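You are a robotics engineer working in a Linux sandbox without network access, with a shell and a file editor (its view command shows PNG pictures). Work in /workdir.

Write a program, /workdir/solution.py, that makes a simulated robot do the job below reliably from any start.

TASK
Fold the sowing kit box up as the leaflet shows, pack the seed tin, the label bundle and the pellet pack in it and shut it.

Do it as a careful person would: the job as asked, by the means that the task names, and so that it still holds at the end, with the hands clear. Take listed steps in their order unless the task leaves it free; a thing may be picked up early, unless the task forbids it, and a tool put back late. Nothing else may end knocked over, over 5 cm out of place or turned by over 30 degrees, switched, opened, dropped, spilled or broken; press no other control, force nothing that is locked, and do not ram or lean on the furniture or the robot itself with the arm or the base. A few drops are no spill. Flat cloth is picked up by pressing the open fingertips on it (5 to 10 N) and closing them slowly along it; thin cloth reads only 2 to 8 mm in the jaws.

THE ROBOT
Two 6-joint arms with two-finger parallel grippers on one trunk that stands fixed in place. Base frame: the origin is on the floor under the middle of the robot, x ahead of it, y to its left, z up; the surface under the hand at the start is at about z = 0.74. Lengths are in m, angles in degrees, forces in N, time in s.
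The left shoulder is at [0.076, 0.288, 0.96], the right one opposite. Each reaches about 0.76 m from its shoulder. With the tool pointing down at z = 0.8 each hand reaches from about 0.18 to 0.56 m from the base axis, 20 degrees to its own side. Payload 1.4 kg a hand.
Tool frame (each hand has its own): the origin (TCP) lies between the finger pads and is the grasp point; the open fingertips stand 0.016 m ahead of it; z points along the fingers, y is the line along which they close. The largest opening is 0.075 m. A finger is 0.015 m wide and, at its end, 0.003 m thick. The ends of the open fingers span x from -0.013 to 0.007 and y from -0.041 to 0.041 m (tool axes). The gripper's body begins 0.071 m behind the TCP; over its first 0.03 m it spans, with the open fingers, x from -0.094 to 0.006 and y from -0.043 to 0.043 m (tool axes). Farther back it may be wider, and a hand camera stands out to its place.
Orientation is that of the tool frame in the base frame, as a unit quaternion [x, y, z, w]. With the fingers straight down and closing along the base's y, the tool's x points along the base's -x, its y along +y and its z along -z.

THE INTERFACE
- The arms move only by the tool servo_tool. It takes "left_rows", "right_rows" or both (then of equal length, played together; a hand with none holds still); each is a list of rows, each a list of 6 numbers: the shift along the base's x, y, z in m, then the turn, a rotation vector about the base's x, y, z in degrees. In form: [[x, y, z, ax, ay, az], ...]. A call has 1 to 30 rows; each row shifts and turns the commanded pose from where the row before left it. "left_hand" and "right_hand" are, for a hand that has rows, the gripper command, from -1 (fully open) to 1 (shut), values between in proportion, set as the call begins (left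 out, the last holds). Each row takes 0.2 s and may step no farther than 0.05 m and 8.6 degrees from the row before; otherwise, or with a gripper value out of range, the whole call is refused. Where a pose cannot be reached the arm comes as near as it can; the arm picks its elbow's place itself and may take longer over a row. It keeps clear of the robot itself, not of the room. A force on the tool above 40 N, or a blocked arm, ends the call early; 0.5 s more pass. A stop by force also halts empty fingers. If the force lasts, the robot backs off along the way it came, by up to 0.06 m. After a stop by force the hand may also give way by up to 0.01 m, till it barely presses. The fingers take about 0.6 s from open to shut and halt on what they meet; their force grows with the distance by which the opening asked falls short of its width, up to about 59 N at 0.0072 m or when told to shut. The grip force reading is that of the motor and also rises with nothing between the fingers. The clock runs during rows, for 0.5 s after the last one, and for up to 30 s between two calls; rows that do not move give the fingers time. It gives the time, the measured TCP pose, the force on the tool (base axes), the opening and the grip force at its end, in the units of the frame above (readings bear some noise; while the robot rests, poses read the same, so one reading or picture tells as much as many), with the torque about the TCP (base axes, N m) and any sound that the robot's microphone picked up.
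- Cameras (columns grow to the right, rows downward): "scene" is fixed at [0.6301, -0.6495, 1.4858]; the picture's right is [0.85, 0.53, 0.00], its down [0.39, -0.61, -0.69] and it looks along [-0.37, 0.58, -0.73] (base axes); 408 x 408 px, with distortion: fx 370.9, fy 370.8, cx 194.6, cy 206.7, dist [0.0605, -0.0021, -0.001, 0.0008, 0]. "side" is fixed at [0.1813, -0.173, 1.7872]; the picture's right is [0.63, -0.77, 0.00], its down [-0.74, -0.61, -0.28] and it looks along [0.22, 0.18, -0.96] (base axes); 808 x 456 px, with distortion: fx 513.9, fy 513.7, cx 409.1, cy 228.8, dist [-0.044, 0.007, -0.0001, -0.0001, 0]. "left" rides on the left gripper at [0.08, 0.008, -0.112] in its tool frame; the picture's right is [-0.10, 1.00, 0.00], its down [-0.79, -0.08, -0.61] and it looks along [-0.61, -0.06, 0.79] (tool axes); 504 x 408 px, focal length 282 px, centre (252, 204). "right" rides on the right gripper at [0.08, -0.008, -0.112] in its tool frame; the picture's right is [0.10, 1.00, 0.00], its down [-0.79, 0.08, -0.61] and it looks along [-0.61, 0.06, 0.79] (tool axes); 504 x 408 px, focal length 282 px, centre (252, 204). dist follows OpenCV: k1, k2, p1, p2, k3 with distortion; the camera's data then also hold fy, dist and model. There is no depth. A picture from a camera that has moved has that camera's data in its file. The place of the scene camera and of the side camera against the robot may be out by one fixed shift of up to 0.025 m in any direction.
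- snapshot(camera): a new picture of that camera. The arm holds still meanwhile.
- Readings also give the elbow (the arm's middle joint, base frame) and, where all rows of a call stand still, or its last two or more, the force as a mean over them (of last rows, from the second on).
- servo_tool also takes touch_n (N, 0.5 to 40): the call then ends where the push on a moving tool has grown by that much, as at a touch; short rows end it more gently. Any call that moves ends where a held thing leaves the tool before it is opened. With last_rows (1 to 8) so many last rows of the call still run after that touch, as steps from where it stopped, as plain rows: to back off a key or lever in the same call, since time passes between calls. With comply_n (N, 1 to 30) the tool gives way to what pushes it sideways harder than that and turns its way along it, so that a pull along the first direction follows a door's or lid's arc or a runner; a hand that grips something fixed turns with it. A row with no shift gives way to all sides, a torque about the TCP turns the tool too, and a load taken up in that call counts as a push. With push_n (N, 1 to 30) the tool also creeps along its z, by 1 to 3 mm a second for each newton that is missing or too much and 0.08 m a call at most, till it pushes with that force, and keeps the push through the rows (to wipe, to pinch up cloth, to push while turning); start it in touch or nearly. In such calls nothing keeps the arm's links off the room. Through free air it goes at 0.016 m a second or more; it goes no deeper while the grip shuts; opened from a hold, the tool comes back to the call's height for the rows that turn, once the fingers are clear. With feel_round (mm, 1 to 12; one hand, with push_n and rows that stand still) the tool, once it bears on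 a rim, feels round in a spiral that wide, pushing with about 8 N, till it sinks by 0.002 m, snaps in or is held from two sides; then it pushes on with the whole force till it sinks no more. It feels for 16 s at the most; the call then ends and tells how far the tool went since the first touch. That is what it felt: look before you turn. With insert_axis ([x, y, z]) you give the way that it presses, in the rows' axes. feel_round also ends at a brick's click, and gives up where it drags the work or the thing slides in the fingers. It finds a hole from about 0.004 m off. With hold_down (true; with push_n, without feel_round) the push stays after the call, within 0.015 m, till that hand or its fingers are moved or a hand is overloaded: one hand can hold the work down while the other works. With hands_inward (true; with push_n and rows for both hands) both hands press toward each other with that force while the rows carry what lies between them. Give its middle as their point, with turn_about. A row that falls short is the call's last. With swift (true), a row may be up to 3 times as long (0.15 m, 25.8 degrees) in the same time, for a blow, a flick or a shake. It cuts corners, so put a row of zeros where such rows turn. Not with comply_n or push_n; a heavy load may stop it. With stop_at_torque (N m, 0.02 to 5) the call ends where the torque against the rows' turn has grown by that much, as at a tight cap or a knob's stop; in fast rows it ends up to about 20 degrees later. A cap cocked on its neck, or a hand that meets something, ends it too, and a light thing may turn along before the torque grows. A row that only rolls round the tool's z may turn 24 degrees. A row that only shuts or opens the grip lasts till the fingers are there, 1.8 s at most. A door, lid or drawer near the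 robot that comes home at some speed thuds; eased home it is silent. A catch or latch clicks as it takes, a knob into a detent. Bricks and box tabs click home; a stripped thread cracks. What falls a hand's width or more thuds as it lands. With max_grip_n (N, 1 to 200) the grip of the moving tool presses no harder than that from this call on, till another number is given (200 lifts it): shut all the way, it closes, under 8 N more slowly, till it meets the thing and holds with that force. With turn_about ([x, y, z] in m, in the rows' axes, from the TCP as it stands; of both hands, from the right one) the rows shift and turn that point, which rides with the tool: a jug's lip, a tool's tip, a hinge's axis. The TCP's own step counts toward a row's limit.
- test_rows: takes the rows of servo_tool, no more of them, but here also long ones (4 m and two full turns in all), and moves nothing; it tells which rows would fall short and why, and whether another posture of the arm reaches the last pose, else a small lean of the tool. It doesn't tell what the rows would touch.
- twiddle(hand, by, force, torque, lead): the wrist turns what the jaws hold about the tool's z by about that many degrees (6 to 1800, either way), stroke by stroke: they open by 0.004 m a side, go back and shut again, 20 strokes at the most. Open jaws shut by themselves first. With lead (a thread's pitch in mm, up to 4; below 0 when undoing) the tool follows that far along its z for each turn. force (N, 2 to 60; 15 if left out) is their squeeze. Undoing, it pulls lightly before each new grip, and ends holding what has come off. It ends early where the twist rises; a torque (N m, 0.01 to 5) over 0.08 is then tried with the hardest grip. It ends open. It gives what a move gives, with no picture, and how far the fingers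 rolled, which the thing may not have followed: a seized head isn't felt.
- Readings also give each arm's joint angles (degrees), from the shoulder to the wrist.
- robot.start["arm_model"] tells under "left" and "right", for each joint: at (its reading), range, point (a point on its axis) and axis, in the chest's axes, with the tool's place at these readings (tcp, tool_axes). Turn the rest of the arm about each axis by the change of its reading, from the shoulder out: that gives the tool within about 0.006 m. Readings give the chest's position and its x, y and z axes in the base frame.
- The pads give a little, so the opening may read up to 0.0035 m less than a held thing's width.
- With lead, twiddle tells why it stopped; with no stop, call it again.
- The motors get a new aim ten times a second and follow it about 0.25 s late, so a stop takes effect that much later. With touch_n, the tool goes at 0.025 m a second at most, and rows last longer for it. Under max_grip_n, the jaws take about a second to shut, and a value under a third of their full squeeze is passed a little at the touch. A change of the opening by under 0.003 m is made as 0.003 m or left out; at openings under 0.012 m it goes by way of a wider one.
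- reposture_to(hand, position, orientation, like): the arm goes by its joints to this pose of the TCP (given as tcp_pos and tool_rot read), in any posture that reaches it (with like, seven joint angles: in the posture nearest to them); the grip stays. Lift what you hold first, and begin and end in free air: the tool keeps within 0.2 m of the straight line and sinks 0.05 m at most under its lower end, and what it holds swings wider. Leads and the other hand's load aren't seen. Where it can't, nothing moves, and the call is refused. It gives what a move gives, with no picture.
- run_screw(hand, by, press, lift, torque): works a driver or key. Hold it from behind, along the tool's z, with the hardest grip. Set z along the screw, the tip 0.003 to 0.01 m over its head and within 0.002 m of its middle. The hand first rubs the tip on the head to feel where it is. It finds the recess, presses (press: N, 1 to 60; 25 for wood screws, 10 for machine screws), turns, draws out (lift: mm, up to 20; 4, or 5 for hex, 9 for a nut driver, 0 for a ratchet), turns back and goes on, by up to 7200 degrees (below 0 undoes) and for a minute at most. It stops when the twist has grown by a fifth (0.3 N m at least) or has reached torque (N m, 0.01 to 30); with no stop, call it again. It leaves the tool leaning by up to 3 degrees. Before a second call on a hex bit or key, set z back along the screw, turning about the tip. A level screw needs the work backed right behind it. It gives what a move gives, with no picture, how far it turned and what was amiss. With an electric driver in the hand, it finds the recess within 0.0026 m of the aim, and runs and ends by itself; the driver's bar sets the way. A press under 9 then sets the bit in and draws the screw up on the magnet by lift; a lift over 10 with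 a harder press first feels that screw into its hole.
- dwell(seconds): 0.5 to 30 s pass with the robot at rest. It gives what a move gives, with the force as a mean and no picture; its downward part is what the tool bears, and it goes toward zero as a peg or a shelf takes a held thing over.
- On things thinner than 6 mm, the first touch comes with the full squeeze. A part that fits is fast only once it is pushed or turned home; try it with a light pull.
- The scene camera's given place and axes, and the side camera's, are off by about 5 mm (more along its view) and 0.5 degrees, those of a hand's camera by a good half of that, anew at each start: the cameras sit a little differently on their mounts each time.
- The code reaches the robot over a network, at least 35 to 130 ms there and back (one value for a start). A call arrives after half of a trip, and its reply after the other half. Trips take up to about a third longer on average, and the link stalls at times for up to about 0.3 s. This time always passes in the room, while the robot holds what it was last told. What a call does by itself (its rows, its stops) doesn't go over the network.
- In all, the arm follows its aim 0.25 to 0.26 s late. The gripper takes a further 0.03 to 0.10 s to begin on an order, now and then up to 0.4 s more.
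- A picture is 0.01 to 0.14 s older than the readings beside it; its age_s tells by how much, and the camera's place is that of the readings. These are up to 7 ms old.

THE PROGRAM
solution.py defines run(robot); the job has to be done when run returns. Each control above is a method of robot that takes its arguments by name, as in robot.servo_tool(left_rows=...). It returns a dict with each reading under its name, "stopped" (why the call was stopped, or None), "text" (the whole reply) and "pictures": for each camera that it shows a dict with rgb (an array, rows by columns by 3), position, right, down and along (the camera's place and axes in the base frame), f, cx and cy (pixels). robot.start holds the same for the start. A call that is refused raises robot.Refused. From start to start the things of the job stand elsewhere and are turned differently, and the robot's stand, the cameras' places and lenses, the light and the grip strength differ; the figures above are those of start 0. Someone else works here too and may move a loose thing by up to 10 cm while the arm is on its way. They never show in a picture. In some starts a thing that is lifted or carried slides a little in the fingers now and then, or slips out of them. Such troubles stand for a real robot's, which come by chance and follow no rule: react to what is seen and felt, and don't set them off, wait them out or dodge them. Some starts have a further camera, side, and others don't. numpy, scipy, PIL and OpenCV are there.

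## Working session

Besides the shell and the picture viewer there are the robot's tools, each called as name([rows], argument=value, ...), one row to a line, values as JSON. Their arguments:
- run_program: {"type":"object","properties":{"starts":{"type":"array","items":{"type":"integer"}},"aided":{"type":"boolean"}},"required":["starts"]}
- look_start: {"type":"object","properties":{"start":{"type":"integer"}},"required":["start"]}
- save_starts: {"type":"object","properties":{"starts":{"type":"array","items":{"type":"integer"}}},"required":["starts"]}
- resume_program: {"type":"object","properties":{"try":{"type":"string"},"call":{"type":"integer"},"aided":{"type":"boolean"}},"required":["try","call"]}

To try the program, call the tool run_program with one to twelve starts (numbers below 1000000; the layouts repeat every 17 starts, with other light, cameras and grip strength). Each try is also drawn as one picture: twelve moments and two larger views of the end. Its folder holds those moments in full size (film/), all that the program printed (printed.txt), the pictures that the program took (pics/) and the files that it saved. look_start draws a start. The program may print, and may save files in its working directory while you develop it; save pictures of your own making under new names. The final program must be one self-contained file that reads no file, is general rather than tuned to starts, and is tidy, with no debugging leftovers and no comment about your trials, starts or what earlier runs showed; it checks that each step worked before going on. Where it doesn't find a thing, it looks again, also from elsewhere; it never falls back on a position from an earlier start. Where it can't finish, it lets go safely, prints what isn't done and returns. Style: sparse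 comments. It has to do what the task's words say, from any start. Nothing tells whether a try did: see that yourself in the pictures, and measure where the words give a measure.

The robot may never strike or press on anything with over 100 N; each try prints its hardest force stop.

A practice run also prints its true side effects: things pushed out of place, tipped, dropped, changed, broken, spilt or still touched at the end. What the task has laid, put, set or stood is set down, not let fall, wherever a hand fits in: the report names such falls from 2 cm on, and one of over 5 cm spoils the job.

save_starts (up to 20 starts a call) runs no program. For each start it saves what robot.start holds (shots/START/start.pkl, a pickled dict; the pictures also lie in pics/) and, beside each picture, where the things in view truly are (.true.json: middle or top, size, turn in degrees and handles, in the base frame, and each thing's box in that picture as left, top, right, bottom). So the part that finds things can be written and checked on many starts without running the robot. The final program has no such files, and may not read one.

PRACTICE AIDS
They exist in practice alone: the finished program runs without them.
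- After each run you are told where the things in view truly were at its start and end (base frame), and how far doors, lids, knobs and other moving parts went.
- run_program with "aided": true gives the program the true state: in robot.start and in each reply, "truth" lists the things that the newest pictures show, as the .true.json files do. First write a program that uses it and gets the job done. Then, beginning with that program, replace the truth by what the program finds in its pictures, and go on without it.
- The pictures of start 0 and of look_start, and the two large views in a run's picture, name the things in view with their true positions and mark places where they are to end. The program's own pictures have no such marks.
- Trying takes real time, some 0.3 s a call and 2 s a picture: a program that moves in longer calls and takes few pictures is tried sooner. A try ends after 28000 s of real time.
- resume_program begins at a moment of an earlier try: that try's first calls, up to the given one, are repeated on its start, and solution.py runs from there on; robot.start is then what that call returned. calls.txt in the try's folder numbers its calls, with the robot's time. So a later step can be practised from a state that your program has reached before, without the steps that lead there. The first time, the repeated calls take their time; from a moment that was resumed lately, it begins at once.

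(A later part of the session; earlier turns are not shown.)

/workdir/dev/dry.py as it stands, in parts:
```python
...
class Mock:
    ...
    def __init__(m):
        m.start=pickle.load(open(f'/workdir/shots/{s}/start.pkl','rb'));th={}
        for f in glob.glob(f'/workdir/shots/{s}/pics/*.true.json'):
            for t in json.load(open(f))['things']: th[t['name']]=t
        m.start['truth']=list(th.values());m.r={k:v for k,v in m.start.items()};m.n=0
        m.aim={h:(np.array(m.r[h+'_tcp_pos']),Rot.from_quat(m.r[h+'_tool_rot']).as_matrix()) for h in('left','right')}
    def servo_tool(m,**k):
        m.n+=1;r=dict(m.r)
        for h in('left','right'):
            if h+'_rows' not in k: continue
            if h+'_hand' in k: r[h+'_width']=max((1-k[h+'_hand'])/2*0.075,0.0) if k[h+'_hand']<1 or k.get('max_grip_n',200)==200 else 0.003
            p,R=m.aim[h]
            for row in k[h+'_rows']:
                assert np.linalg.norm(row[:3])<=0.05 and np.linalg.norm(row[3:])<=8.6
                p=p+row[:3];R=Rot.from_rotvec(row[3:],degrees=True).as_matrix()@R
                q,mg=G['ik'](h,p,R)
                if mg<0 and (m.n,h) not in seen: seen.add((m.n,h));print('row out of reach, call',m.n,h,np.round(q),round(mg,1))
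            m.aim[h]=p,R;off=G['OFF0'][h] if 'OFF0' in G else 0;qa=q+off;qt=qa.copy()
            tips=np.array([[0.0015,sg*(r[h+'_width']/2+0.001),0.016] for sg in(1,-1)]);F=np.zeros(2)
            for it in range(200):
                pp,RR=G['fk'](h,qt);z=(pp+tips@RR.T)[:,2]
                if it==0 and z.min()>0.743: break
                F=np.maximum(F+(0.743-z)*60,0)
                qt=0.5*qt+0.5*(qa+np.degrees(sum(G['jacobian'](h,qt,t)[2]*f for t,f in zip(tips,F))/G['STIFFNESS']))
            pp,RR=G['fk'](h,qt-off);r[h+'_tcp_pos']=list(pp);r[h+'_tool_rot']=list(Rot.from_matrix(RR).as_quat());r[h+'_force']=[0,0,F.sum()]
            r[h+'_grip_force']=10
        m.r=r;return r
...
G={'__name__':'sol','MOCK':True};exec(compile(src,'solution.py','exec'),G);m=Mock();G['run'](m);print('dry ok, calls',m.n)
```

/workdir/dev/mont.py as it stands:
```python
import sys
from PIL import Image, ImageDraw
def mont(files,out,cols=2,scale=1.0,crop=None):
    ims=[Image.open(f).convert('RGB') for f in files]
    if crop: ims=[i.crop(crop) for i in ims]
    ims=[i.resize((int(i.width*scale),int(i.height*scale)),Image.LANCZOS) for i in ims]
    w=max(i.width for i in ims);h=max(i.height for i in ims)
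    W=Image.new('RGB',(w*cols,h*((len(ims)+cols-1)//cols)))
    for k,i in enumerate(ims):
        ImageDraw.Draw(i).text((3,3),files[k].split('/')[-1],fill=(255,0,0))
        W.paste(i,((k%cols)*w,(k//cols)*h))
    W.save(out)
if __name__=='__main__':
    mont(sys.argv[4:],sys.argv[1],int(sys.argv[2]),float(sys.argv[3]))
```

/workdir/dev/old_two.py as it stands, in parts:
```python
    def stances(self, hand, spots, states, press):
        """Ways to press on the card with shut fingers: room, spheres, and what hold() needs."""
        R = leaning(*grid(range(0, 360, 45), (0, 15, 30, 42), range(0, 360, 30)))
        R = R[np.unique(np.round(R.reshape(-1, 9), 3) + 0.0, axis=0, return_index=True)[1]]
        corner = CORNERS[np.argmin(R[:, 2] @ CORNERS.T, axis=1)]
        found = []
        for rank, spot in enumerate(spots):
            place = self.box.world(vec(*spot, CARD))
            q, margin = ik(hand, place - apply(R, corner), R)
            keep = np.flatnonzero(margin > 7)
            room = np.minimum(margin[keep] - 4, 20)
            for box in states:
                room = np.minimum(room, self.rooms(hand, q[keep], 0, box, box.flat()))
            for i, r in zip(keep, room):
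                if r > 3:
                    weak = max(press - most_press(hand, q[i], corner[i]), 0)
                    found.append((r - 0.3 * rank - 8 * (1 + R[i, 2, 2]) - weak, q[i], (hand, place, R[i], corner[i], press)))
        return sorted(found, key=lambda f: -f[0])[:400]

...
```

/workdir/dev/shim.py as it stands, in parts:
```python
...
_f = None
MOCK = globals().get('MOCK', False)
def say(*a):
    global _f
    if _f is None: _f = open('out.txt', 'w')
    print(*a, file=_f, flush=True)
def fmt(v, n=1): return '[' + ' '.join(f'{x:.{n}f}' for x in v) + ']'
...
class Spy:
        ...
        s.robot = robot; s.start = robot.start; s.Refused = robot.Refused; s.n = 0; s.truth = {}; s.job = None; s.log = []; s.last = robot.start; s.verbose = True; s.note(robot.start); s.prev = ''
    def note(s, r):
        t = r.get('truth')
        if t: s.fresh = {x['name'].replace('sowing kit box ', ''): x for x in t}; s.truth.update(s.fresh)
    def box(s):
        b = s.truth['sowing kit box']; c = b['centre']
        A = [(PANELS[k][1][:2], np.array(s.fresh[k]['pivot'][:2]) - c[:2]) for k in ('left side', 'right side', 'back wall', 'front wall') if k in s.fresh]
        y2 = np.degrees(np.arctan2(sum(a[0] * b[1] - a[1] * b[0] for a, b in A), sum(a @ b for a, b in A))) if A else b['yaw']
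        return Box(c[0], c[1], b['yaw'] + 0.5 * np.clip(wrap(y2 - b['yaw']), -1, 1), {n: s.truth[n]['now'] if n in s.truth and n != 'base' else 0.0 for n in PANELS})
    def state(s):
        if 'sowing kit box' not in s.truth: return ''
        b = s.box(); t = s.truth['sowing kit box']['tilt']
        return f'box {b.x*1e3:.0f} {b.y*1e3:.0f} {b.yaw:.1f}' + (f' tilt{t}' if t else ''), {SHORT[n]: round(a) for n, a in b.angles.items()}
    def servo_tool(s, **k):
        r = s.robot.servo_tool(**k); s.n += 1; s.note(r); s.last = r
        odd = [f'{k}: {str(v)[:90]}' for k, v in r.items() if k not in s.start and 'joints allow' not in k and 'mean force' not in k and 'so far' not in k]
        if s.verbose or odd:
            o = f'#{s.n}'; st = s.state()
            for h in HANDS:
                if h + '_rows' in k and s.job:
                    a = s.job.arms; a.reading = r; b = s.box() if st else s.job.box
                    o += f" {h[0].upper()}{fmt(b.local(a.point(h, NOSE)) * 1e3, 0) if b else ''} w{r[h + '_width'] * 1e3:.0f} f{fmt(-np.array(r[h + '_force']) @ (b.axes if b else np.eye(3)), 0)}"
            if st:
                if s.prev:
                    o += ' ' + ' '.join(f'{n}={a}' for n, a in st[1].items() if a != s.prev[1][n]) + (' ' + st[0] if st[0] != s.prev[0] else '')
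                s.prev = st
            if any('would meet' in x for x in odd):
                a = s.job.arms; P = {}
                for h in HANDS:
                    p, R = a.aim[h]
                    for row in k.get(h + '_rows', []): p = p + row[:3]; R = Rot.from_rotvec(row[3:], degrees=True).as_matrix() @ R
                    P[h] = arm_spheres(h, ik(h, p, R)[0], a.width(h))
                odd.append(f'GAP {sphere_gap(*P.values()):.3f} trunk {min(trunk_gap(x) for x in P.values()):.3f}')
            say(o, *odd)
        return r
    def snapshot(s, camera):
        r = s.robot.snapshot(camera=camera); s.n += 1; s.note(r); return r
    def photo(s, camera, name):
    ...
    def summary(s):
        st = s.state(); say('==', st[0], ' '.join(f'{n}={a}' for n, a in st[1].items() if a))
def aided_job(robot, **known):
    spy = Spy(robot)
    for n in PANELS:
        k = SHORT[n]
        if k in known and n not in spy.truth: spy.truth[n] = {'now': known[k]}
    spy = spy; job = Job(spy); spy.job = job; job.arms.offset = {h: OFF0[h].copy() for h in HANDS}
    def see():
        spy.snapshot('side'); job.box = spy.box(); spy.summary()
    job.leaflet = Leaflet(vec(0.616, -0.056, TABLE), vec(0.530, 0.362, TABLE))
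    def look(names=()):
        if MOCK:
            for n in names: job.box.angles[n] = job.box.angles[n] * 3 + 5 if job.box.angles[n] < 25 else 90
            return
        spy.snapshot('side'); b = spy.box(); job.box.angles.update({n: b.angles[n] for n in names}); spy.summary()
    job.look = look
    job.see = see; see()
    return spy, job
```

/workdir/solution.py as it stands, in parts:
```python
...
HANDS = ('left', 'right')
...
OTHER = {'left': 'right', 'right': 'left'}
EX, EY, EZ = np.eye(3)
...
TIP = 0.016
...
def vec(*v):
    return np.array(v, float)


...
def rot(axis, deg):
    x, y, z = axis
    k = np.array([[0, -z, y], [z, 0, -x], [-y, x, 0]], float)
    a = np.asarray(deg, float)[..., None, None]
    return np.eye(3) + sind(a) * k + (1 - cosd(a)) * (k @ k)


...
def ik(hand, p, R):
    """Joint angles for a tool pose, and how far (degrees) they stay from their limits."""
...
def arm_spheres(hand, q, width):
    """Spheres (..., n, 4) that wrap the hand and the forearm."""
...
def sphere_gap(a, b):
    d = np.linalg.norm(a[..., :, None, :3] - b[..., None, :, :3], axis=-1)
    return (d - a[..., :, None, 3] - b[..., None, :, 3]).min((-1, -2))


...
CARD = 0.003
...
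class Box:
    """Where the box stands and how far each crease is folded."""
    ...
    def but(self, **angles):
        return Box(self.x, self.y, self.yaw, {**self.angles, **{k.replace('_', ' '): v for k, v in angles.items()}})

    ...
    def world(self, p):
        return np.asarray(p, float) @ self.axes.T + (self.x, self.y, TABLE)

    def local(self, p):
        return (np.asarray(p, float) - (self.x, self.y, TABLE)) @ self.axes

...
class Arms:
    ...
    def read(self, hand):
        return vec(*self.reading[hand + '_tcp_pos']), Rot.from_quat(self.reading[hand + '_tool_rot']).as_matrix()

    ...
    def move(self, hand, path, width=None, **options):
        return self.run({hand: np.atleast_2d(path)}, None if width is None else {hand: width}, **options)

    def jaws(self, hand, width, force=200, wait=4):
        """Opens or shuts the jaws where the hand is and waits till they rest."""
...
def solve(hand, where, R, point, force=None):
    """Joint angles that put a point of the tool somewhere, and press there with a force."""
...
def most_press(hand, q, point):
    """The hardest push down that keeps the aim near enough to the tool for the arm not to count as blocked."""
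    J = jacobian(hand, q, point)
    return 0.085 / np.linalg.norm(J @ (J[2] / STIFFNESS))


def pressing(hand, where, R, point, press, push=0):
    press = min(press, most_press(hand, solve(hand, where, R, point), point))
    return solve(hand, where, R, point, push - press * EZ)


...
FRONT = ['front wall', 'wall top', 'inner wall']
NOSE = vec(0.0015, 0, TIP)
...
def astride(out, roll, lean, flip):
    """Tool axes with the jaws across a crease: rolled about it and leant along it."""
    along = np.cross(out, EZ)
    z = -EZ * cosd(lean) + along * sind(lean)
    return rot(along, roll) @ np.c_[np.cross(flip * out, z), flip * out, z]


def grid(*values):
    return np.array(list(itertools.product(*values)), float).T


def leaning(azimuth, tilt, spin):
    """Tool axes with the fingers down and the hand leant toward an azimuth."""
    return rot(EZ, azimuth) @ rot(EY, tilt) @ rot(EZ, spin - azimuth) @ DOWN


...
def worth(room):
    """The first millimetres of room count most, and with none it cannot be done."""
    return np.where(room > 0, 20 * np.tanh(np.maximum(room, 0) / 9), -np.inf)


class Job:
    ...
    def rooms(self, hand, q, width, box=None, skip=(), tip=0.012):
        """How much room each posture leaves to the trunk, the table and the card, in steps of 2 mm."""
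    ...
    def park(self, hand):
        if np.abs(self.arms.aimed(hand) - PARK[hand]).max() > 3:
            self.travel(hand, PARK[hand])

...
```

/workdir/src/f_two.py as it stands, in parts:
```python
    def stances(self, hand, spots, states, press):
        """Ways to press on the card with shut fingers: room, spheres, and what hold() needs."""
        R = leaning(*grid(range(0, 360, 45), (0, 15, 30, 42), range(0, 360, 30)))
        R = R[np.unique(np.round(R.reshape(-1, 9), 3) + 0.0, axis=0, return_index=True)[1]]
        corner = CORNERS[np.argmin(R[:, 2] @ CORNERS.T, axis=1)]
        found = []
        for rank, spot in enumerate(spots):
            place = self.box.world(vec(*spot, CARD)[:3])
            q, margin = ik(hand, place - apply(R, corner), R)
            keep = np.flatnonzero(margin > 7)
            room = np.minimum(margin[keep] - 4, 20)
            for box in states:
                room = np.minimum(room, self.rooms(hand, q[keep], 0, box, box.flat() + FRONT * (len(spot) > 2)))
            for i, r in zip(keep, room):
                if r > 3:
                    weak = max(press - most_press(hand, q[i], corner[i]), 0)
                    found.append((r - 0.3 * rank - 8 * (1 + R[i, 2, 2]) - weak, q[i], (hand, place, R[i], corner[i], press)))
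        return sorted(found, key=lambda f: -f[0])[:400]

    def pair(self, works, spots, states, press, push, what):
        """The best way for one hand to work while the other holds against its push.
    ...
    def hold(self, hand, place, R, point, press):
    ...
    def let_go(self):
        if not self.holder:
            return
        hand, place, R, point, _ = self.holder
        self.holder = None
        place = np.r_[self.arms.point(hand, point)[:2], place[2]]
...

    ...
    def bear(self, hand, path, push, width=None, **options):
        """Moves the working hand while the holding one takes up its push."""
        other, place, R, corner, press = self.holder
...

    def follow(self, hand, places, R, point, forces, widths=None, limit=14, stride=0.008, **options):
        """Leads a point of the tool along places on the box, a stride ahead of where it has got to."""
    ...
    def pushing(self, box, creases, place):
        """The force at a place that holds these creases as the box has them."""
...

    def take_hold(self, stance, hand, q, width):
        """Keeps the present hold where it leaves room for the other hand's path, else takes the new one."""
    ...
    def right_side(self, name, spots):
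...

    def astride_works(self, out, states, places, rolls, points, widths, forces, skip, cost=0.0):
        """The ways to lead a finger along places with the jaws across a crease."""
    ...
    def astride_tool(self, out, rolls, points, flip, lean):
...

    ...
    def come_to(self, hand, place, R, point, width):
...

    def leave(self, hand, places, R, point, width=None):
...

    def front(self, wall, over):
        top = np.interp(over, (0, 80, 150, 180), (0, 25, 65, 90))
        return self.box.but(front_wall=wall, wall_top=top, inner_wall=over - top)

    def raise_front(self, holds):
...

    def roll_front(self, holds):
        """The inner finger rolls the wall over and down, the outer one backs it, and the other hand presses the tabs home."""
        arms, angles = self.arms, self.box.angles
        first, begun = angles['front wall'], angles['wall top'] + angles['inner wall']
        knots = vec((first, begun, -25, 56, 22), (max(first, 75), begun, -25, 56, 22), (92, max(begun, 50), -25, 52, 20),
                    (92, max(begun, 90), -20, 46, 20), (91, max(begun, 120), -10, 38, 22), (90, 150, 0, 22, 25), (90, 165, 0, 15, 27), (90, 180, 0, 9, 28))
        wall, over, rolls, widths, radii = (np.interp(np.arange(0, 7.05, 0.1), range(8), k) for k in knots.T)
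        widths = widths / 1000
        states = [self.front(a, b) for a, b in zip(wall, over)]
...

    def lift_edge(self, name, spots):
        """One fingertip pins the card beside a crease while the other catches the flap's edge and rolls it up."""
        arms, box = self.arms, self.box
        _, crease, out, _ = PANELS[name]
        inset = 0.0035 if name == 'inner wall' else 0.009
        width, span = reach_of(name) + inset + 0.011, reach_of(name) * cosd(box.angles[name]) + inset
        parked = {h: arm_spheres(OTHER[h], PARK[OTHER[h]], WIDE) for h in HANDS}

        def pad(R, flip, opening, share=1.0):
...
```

resume_program(try="runs/037_start0", call=320, aided=true)

```text
start 0: the program ran to its end; ended at 533 s after 14 calls; force stops 1, the hardest at 40 N; side effects: kit box front is still touched; kit box inner is still touched; picture: runs/040_start0/film.png
truly, at the start (base frame, m): sowing kit box middle [0.406, 0.093, 0.741], turned 16.0 degrees; seed tin middle [0.613, -0.158, 0.75], turned 118.0 degrees; sowing kit box inside top [0.406, 0.094, 0.743], turned 16.0 degrees; label bundle middle [0.431, -0.2, 0.749], turned -17.0 degrees; pellet pack middle [0.342, -0.332, 0.75], turned -178.0 degrees; sowing kit box left side middle [0.305, 0.063, 0.741], turned to -0.0 degrees (shut 90.0, open 0.0); sowing kit box left back ear middle [0.277, 0.159, 0.741], turned to 0.0 degrees (shut 90.0, open 0.0); sowing kit box left front ear middle [0.334, -0.036, 0.741], turned to -0.0 degrees (shut 90.0, open 0.0); sowing kit box back wall middle [0.378, 0.189, 0.741], turned to -0.0 degrees (shut 90.0, open 0.0); sowing kit box front wall middle [0.435, -0.004, 0.741], turned to -0.0 degrees (shut 90.0, open 0.0); sowing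 kit box wall top middle [0.442, -0.03, 0.741], turned to -0.0 degrees (shut 90.0, open 0.0); sowing kit box inner wall middle [0.45, -0.056, 0.741], turned to 0.0 degrees (shut 90.0, open 0.0); sowing kit box right side middle [0.508, 0.122, 0.741], turned to -0.0 degrees (shut 90.0, open 0.0); sowing kit box left lid wing middle [0.258, 0.257, 0.741], turned to 0.0 degrees (shut 90.0, open 0.0); sowing kit box lid middle [0.351, 0.281, 0.741], turned to 0.0 degrees (shut 90.0, open 0.0); sowing kit box right back ear middle [0.479, 0.218, 0.741], turned to 0.0 degrees (shut 90.0, open 0.0)
truly, at the end (base frame, m): sowing kit box middle [0.397, 0.079, 0.745], turned 15.0 degrees; seed tin middle [0.613, -0.158, 0.75], turned 118.0 degrees; sowing kit box inside top [0.396, 0.081, 0.746], turned 15.0 degrees; label bundle middle [0.431, -0.2, 0.749], turned -17.0 degrees; pellet pack middle [0.342, -0.332, 0.75], turned -178.0 degrees; sowing kit box front wall middle [0.417, 0.006, 0.773], turned to 88.7 degrees (shut 90.0, open 0.0); sowing kit box inner wall middle [0.413, 0.02, 0.779], turned to 110.5 degrees (shut 90.0, open 0.0); sowing kit box wall top middle [0.416, 0.009, 0.799], turned to 46.2 degrees (shut 90.0, open 0.0); sowing kit box right front ear middle [0.467, 0.023, 0.773], turned to 89.5 degrees (shut 90.0, open 0.0); sowing kit box back wall middle [0.37, 0.176, 0.741], turned to 2.6 degrees (shut 90.0, open 0.0); sowing kit box left back ear middle [0.323, 0.14, 0.766], turned to 82.5 degrees (shut 90.0, open 0.0); sowing kit box right back ear middle [0.43, 0.17, 0.766], turned to 80.7 degrees (shut 90.0, open 0.0); sowing kit box left side middle [0.317, 0.059, 0.769], turned to 87.9 degrees (shut 90.0, open 0.0); sowing kit box right side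 middle [0.476, 0.102, 0.769], turned to 87.9 degrees (shut 90.0, open 0.0); sowing kit box lid middle [0.345, 0.269, 0.741], turned to -0.0 degrees (shut 90.0, open 0.0); sowing kit box left lid wing middle [0.252, 0.246, 0.742], turned to 0.1 degrees (shut 90.0, open 0.0)
truly, parts that move: sowing kit box left side turns from 90 (shut) to 0 (open) degrees: -0 at the start, -0 to 92 on the way, 87.9 at the end; sowing kit box left back ear turns from 90 (shut) to 0 (open) degrees: 0 at the start, -28.5 to 158.3 on the way, 82.5 at the end; sowing kit box left front ear turns from 90 (shut) to 0 (open) degrees: -0 at the start, -28.5 to 144.8 on the way, 89.5 at the end; sowing kit box back wall turns from 90 (shut) to 0 (open) degrees: -0 at the start, -1.3 to 2.6 on the way, 2.6 at the end; sowing kit box front wall turns from 90 (shut) to 0 (open) degrees: -0 at the start, -0.2 to 91.2 on the way, 88.7 at the end; sowing kit box wall top turns from 90 (shut) to 0 (open) degrees: -0 at the start, -0.4 to 59.3 on the way, 46.2 at the end; sowing kit box inner wall turns from 90 (shut) to 0 (open) degrees: 0 at the start, 0 to 125.7 on the way, 110.5 at the end; sowing kit box right side turns from 90 (shut) to 0 (open) degrees: -0 at the start, -0 to 91.9 on the way, 87.9 at the end
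```

```bash
cd /workdir; ./oe | cut -c1-190; d=$(ls -d runs/* | tail -1); python dev/mont.py pics/m.png 2 1.3 $d/a.png $d/b.png
```

```text
== box 398 86 15.9 FW=91 WT=58 IW=121 LS=88 LFE=90 LBE=83 RS=88 RFE=90 RBE=81
#2 R[7 -71 23] w8 f[1 0 -19]
grip 25 43.1
#3 R[7 -71 23] w8 f[2 1 -20]  box 398 86 16.0
#4 R[7 -71 23] w8 f[2 1 -19]
grip 18 43.2
#5 R[7 -70 22] w8 f[4 2 -22] WT=59
#6 R[7 -70 22] w8 f[3 2 -22]
grip 14 43.3
#7 R[7 -70 22] w8 f[5 2 -25] FW=90 IW=120
#8 R[7 -70 22] w8 f[4 2 -24]
grip 11 43.8
#9 R[7 -71 22] w8 f[5 2 -27]
#10 R[7 -71 20] w8 f[6 3 -30]
#13 R[10 -62 5] w27 f[0 0 -1] FW=88 WT=47 IW=109 LBE=82 box 398 81 15.8 stopped in row 1 (right hand): the force on the tool passed its limit at 40 N (the readings are from after the stop); 
#14 R[10 -62 13] w26 f[-1 0 -1] FW=89 WT=46 IW=110 BW=3 box 397 79 15.1 tilt3 stopped in row 1 (right hand): the held thing left the tool; the commanded pose is now the measured one
```

View /workdir/pics/m.png

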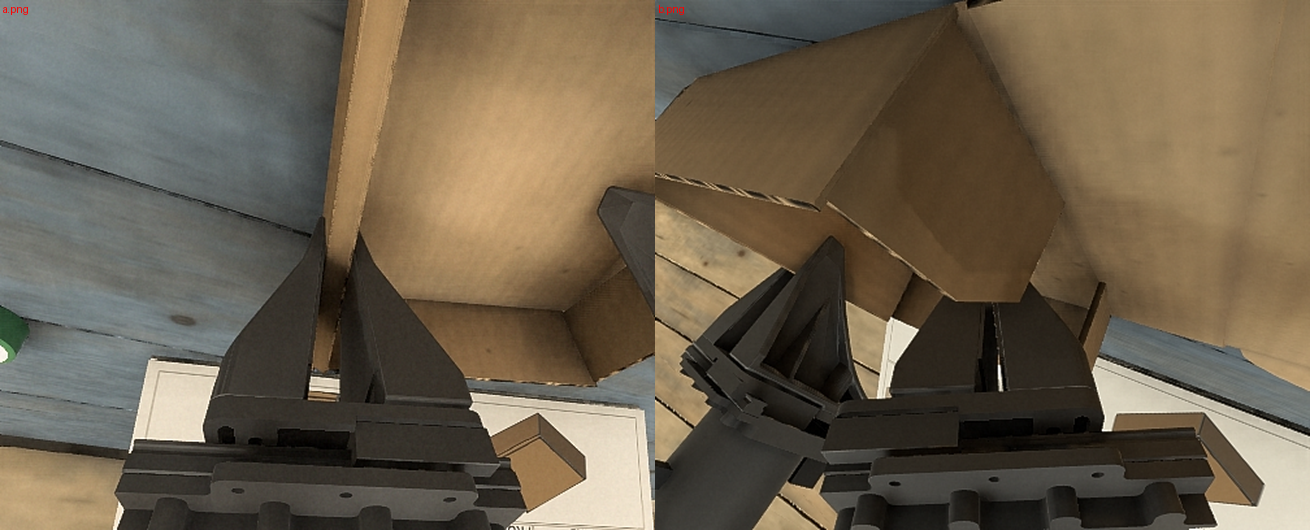

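```bash
cd /workdir; python - <<'E'
s=open('src/f_two.py').read()
a=s.index("    def roll_front("); b=s.index("    def lift_edge(")
s=s[:a]+'''    def roll_path(self, spot):
        """The inner fingertip bears on the inner wall while the outer finger comes to back the front wall."""
        angles = self.box.angles
        first, begun = angles['front wall'], angles['wall top'] + angles['inner wall']
        hooked = begun > 70
        wall = np.r_[np.linspace(first, 91, 30), np.full(41, 91)]
        over = np.r_[np.interp(range(30), (18, 29), (begun, max(begun, 50))), np.linspace(max(begun, 50), 180, 42)[1:]]
        rolls = np.interp(over, (100, 150), (-25, 0))
        states = [self.front(a, b) for a, b in zip(wall, over)]
        frames = [s.frames() for s in states]
        hover = np.interp(wall, (80, 91), (0.006 * hooked, 0))
        places = vec(*[f['inner wall'][0] @ (spot, -0.1625, -h) + f['inner wall'][1] for f, h in zip(frames, hover)])
        outside = vec(*[np.linspace((0, -0.08, 0), (0, -0.1255, 0), 46) @ f['front wall'][0].T + f['front wall'][1] for f in frames])
        spans = (outside - places[:, None]) @ self.box.axes @ astride(-EY, rolls, 0, 1)
        widths = np.where(spans[..., 2] < 0.003, spans[..., 1], 0).max(1)
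        widths = widths if hooked else np.maximum(widths, np.interp(over, (90, 135), (0.056, 0.025), right=0))
        forces = vec(*[0.8 * self.pushing(s, FRONT[int(a > 85):], p) for s, a, p in zip(states, wall, places)])
        if hooked:
            forces[:30] = np.linspace(1, 4, 30)[:, None] * self.box.axes[:, 1]
        backed = np.clip((over - 110) / 25, 0, 1)[:, None]
        points = np.c_[0 * widths, -widths / 2 - np.interp(over, (60, 120), (0.003, 0)), 0 * widths + TIP]
        return states, places, rolls, points, widths, forces * (1 - backed) - 7 * backed * EZ

    def ridge_stance(self, hand, x, box, beside):
        """A way to lay the sloping back of the shut fingers across the wall top."""
        R = self.box.axes @ leaning(*grid((60, 75, 90, 105, 120, 240, 255, 270, 285, 300), (25, 33, 41), (0,)))
        R = R @ rot(EZ, np.degrees(np.arctan2(R[:, 2, 1], R[:, 2, 0])))
        place, point = self.box.world(vec(x, -0.072, 0.054)), vec(-0.012, 0, TIP - 0.009)
        q, margin = ik(hand, place - R @ point, R)
        room = np.minimum.reduce([margin - 3, self.rooms(hand, q, 0, box, FRONT + ['left front ear', 'right front ear']),
                                  500 * sphere_gap(arm_spheres(hand, q, 0), beside) - 8])
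        weak = vec(*[max(22 - most_press(hand, a, point), 0) for a in q])
        score = worth(room) - weak - 0.15 * np.abs(np.degrees(np.arccos(-R[:, 2, 2])) - 41)
        return score.max(), (hand, place, R[np.argmax(score)], point)

    def roll_front(self, holds):
        """Rolls the wall over the ears, holds it together and presses its tabs home with the other hand."""
        arms, works = self.arms, []
        for spot in (0.035, -0.035):
            path = [a[::10] for a in self.roll_path(spot)]
            for room, cost, hand, q, aims, width, value in self.astride_works(-EY, *path, FRONT + ['left front ear', 'right front ear', 'base']):
                beside = arm_spheres(hand, q[-1], 0.01)
                score, ridge = max((self.ridge_stance(OTHER[hand], x * spot, path[0][-1], beside) for x in (-0.7, -1.3)), key=lambda r: r[0])
                works.append((room, cost + 0.7 * (20 - score), hand, q, aims, width, (*value, spot, ridge)))
        (hand, flip, lean, q, spot, ridge), stance, total = self.pair(works, holds, path[0], 14, path[5][3], 'the front wall')
        states, places, rolls, points, widths, forces = self.roll_path(spot)
        say('roll', round(total, 1), hand, flip, lean, spot, 'hold', stance[0], fmt(self.box.local(stance[1]) * 1e3), fmt(-stance[2][:, 2] @ self.box.axes, 2),
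            'top', fmt(self.box.local(ridge[1]) * 1e3), fmt(-ridge[2][:, 2] @ self.box.axes, 2), fmt(ridge[2][:, 0] @ self.box.axes, 2), fmt(widths[::5] * 1e3, 0))
        self.take_hold(stance, hand, q, 0.04)
        R, point = self.astride_tool(-EY, rolls, points, flip, lean)
        self.come_to(hand, places[0] - 0.014 * self.box.axes[:, 1] + 0.004 * EZ, R[0], point[0], widths[0])
        at = self.follow(hand, places, R, point, forces, widths, limit=20, max_grip_n=22)
        say('jaws', arms.jaws(hand, 0, 22), arms.reading[hand + '_grip_force'])
        here = arms.point(hand, point[-1])
        self.bear(hand, [solve(hand, here, R[-1], point[-1], -8 * EZ)], np.zeros(3))
        self.let_go()
        other, place, axes, corner = ridge
        place = place + (arms.point(hand, NOSE) - place) @ self.box.axes[:, 1] * self.box.axes[:, 1]
        self.hold(other, place, axes, corner, 6)
        for f in (10, 14, 18, 22, 26):
            arms.move(other, pressing(other, self.holder[1], axes, corner, f), step=0.012)
        arms.move(hand, solve(hand, here, R[-1], point[-1]))
        arms.jaws(hand, 0.014)
        self.leave(hand, here[None], R[-1:], point[-1:], 0.04)
        self.let_go()

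'''+s[b:]
s=s.replace("place = self.box.world(vec(*spot, CARD)[:3])","place = self.box.world(vec(*spot, CARD))").replace(" + FRONT * (len(spot) > 2)))","))")
s=s.replace("top = np.interp(over, (0, 80, 150, 180), (0, 25, 65, 90))","top = np.interp(over, (0, 120, 180), (0, 25, 65))")
open('src/f_two.py','w').write(s)

s=open('dev/shim.py').read()
s=s.replace("        r = s.robot.servo_tool(**k); s.n += 1; s.note(r); s.last = r\n","""        r = s.robot.servo_tool(**k); s.n += 1; s.note(r); s.last = r
        for h in HANDS:
            if h + '_rows' in k:
                p, R = s.aim[h]
                for row in k[h + '_rows']: p = p + row[:3]; R = Rot.from_rotvec(row[3:], degrees=True).as_matrix() @ R
                s.aim[h] = (np.array(r[h + '_tcp_pos']), Rot.from_quat(r[h + '_tool_rot']).as_matrix()) if r['stopped'] else (p, R)
        s.keep()
""")
s=s.replace("r = s.robot.snapshot(camera=camera); s.n += 1; s.note(r); return r","r = s.robot.snapshot(camera=camera); s.n += 1; s.note(r); s.keep(); return r")
s=s.replace("    def note(s, r):","""        s.aim = {h: (np.array(s.start[h + '_tcp_pos']), Rot.from_quat(s.start[h + '_tool_rot']).as_matrix()) for h in HANDS}; s.states = {}
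        if STATE: s.n = STATE['n']; s.aim = dict(STATE['aim']); s.truth = {**STATE['truth'], **s.truth}
    def keep(s):
        if MOCK: return
        j = s.job
        s.states[s.n] = dict(n=s.n, aim=dict(s.aim), truth=dict(s.truth), holder=j and j.holder, held_at=getattr(j, 'held_at', None), reading={k: v for k, v in s.last.items() if k not in ('pictures', 'text', 'truth')}, offset=j and j.arms.offset)
        pickle.dump(s.states, open('states.pkl', 'wb'))
    def note(s, r):""")
s=s.replace("MOCK = globals().get('MOCK', False)","MOCK = globals().get('MOCK', False)\nSTATE = pickle.loads(STATE_BYTES) if STATE_BYTES else None")
s=s.replace("    job.look = look\n","    job.look = look\n    if STATE: job.arms.aim = dict(STATE['aim']); job.holder = STATE['holder']; job.held_at = STATE['held_at']\n")
s=s.replace("        spy.snapshot('side'); job.box = spy.box(); spy.summary()","        if MOCK and job.box: return\n        spy.snapshot('side'); job.box = spy.box(); spy.summary()")
open('dev/shim.py','w').write(s)
open('mk','w').write('''#!/bin/bash
# mk test.py [start] [run call]
cd /workdir; python - "$3" "$4" > /tmp/state.py <<'P'
import sys,glob,pickle
b=pickle.dumps(pickle.load(open(glob.glob(f'runs/{sys.argv[1]}*/states.pkl')[0],'rb'))[int(sys.argv[2])]) if sys.argv[1] else None
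print('\\nSTATE_BYTES =',repr(b))
P
cat src/*.py /tmp/state.py dev/shim.py "$1" > solution.py; python dev/dry.py ${2:-0}
''')
s=open('dev/dry.py').read()
s=s.replace("        m.start['truth']=list(th.values());","        if G['STATE']: m.start.update(G['STATE']['reading']);th={('sowing kit box '+k if k in G['PANELS'] else k):v for k,v in G['STATE']['truth'].items()}\n        m.start['truth']=list(th.values());")
s=s.replace("    def servo_tool(m,**k):","        if G['STATE']: m.aim=dict(G['STATE']['aim'])\n    def servo_tool(m,**k):")
open('dev/dry.py','w').write(s)
E
cat > dev/t4.py <<'E'
def run(robot):
    spy,job=aided_job(robot,LFE=74,RFE=79,WT=1,IW=19)
    if MOCK: job.box=Box(.398,.086,15.9).but(left_side=86,right_side=88,left_front_ear=84,left_back_ear=83,right_front_ear=86,right_back_ear=81,inner_wall=19)
    spy.n+=267
    spots=[(0,0.04),(0.03,0.04),(-0.03,0.04),(0,0.1)]
    job.raise_front(spots); job.see()
    for name in ('left side','right side'):
        if job.box.angles[name]<84: job.right_side(name,spots+[(0,0.1),(0,0.15)]); job.see()
    say('STAGE roll')
    job.roll_front(spots)
    job.park('left');job.park('right');job.see()
E
time ./mk dev/t4.py; grep -v "^#\|^      " /tmp/dry/out.txt; grep -n "^#15[5-9]" runs/037_start0/out.txt
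```

```text
dry ok, calls 50
== box 406 93 16.3 RFE=79
front right -1 0 hold left [0.0 100.0 3.0] [-0.13 0.23 0.97]
STAGE roll
roll 6.0 right -1 -40 -0.035 hold left [0.0 100.0 3.0] [-0.13 0.23 0.97] top [45.5 -72.0 54.0] [0.33 0.57 0.75] [-0.38 -0.65 0.66] [56 56 56 56 56 56 56 56 56 49 38 30 24 17 9]
jaws 0.003 10
264:#155 L[103 2 80] w0 f[1 0 1] RS=89
269:#157 R[-12 -96 70] w0 f[2 1 1]  box 398 86 15.9
270:#158 R[-160 -440 243] w0 f[-2 2 -1] 
271:#159 L[3 38 77] w0 f[-1 1 0] 
real	0m6.110s
user	0m5.598s
sys	0m0.337s
```

```bash
cd /workdir && ls && wc -l src/*.py dev/*.py && cat dev/t4.py && cat mk
```

```text
dev
mk
o
oe
of
pics
runs
shots
solution.py
src
start0
tr.py
   162 src/a_kin.py
   128 src/b_box.py
   116 src/c_arms.py
    97 src/e_job.py
   385 src/f_two.py
    28 dev/col.py
    41 dev/dry.py
    16 dev/e1.py
    25 dev/e2.py
    25 dev/e3.py
    30 dev/e4.py
    30 dev/e5.py
    27 dev/e6.py
    20 dev/feas.py
    28 dev/fit0.py
    70 dev/fit1.py
    38 dev/fit2.py
    19 dev/fr.py
    29 dev/geo.py
    17 dev/hs.py
     6 dev/jl.py
    24 dev/kin.py
    15 dev/kin0.py
    11 dev/lf.py
   146 dev/lib0.py
    14 dev/mont.py
   225 dev/old_pincer.py
   259 dev/old_two.py
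    18 dev/p1.py
    92 dev/shim.py
     6 dev/t1.py
    16 dev/t2.py
    22 dev/t3.py
    11 dev/t4.py
    13 dev/t5.py
    10 dev/t6.py
    25 dev/t7.py
    15 dev/top.py
  2259 total
def run(robot):
    spy,job=aided_job(robot,LFE=74,RFE=79,WT=1,IW=19)
    if MOCK: job.box=Box(.398,.086,15.9).but(left_side=86,right_side=88,left_front_ear=84,left_back_ear=83,right_front_ear=86,right_back_ear=81,inner_wall=19)
    spy.n+=267
    spots=[(0,0.04),(0.03,0.04),(-0.03,0.04),(0,0.1)]
    job.raise_front(spots); job.see()
    for name in ('left side','right side'):
        if job.box.angles[name]<84: job.right_side(name,spots+[(0,0.1),(0,0.15)]); job.see()
    say('STAGE roll')
    job.roll_front(spots)
    job.park('left');job.park('right');job.see()
#!/bin/bash
# mk test.py [start] [run call]
cd /workdir; python - "$3" "$4" > /tmp/state.py <<'P'
import sys,glob,pickle
b=pickle.dumps(pickle.load(open(glob.glob(f'runs/{sys.argv[1]}*/states.pkl')[0],'rb'))[int(sys.argv[2])]) if sys.argv[1] else None
print('\nSTATE_BYTES =',repr(b))
P
cat src/*.py /tmp/state.py dev/shim.py "$1" > solution.py; python dev/dry.py ${2:-0}
```

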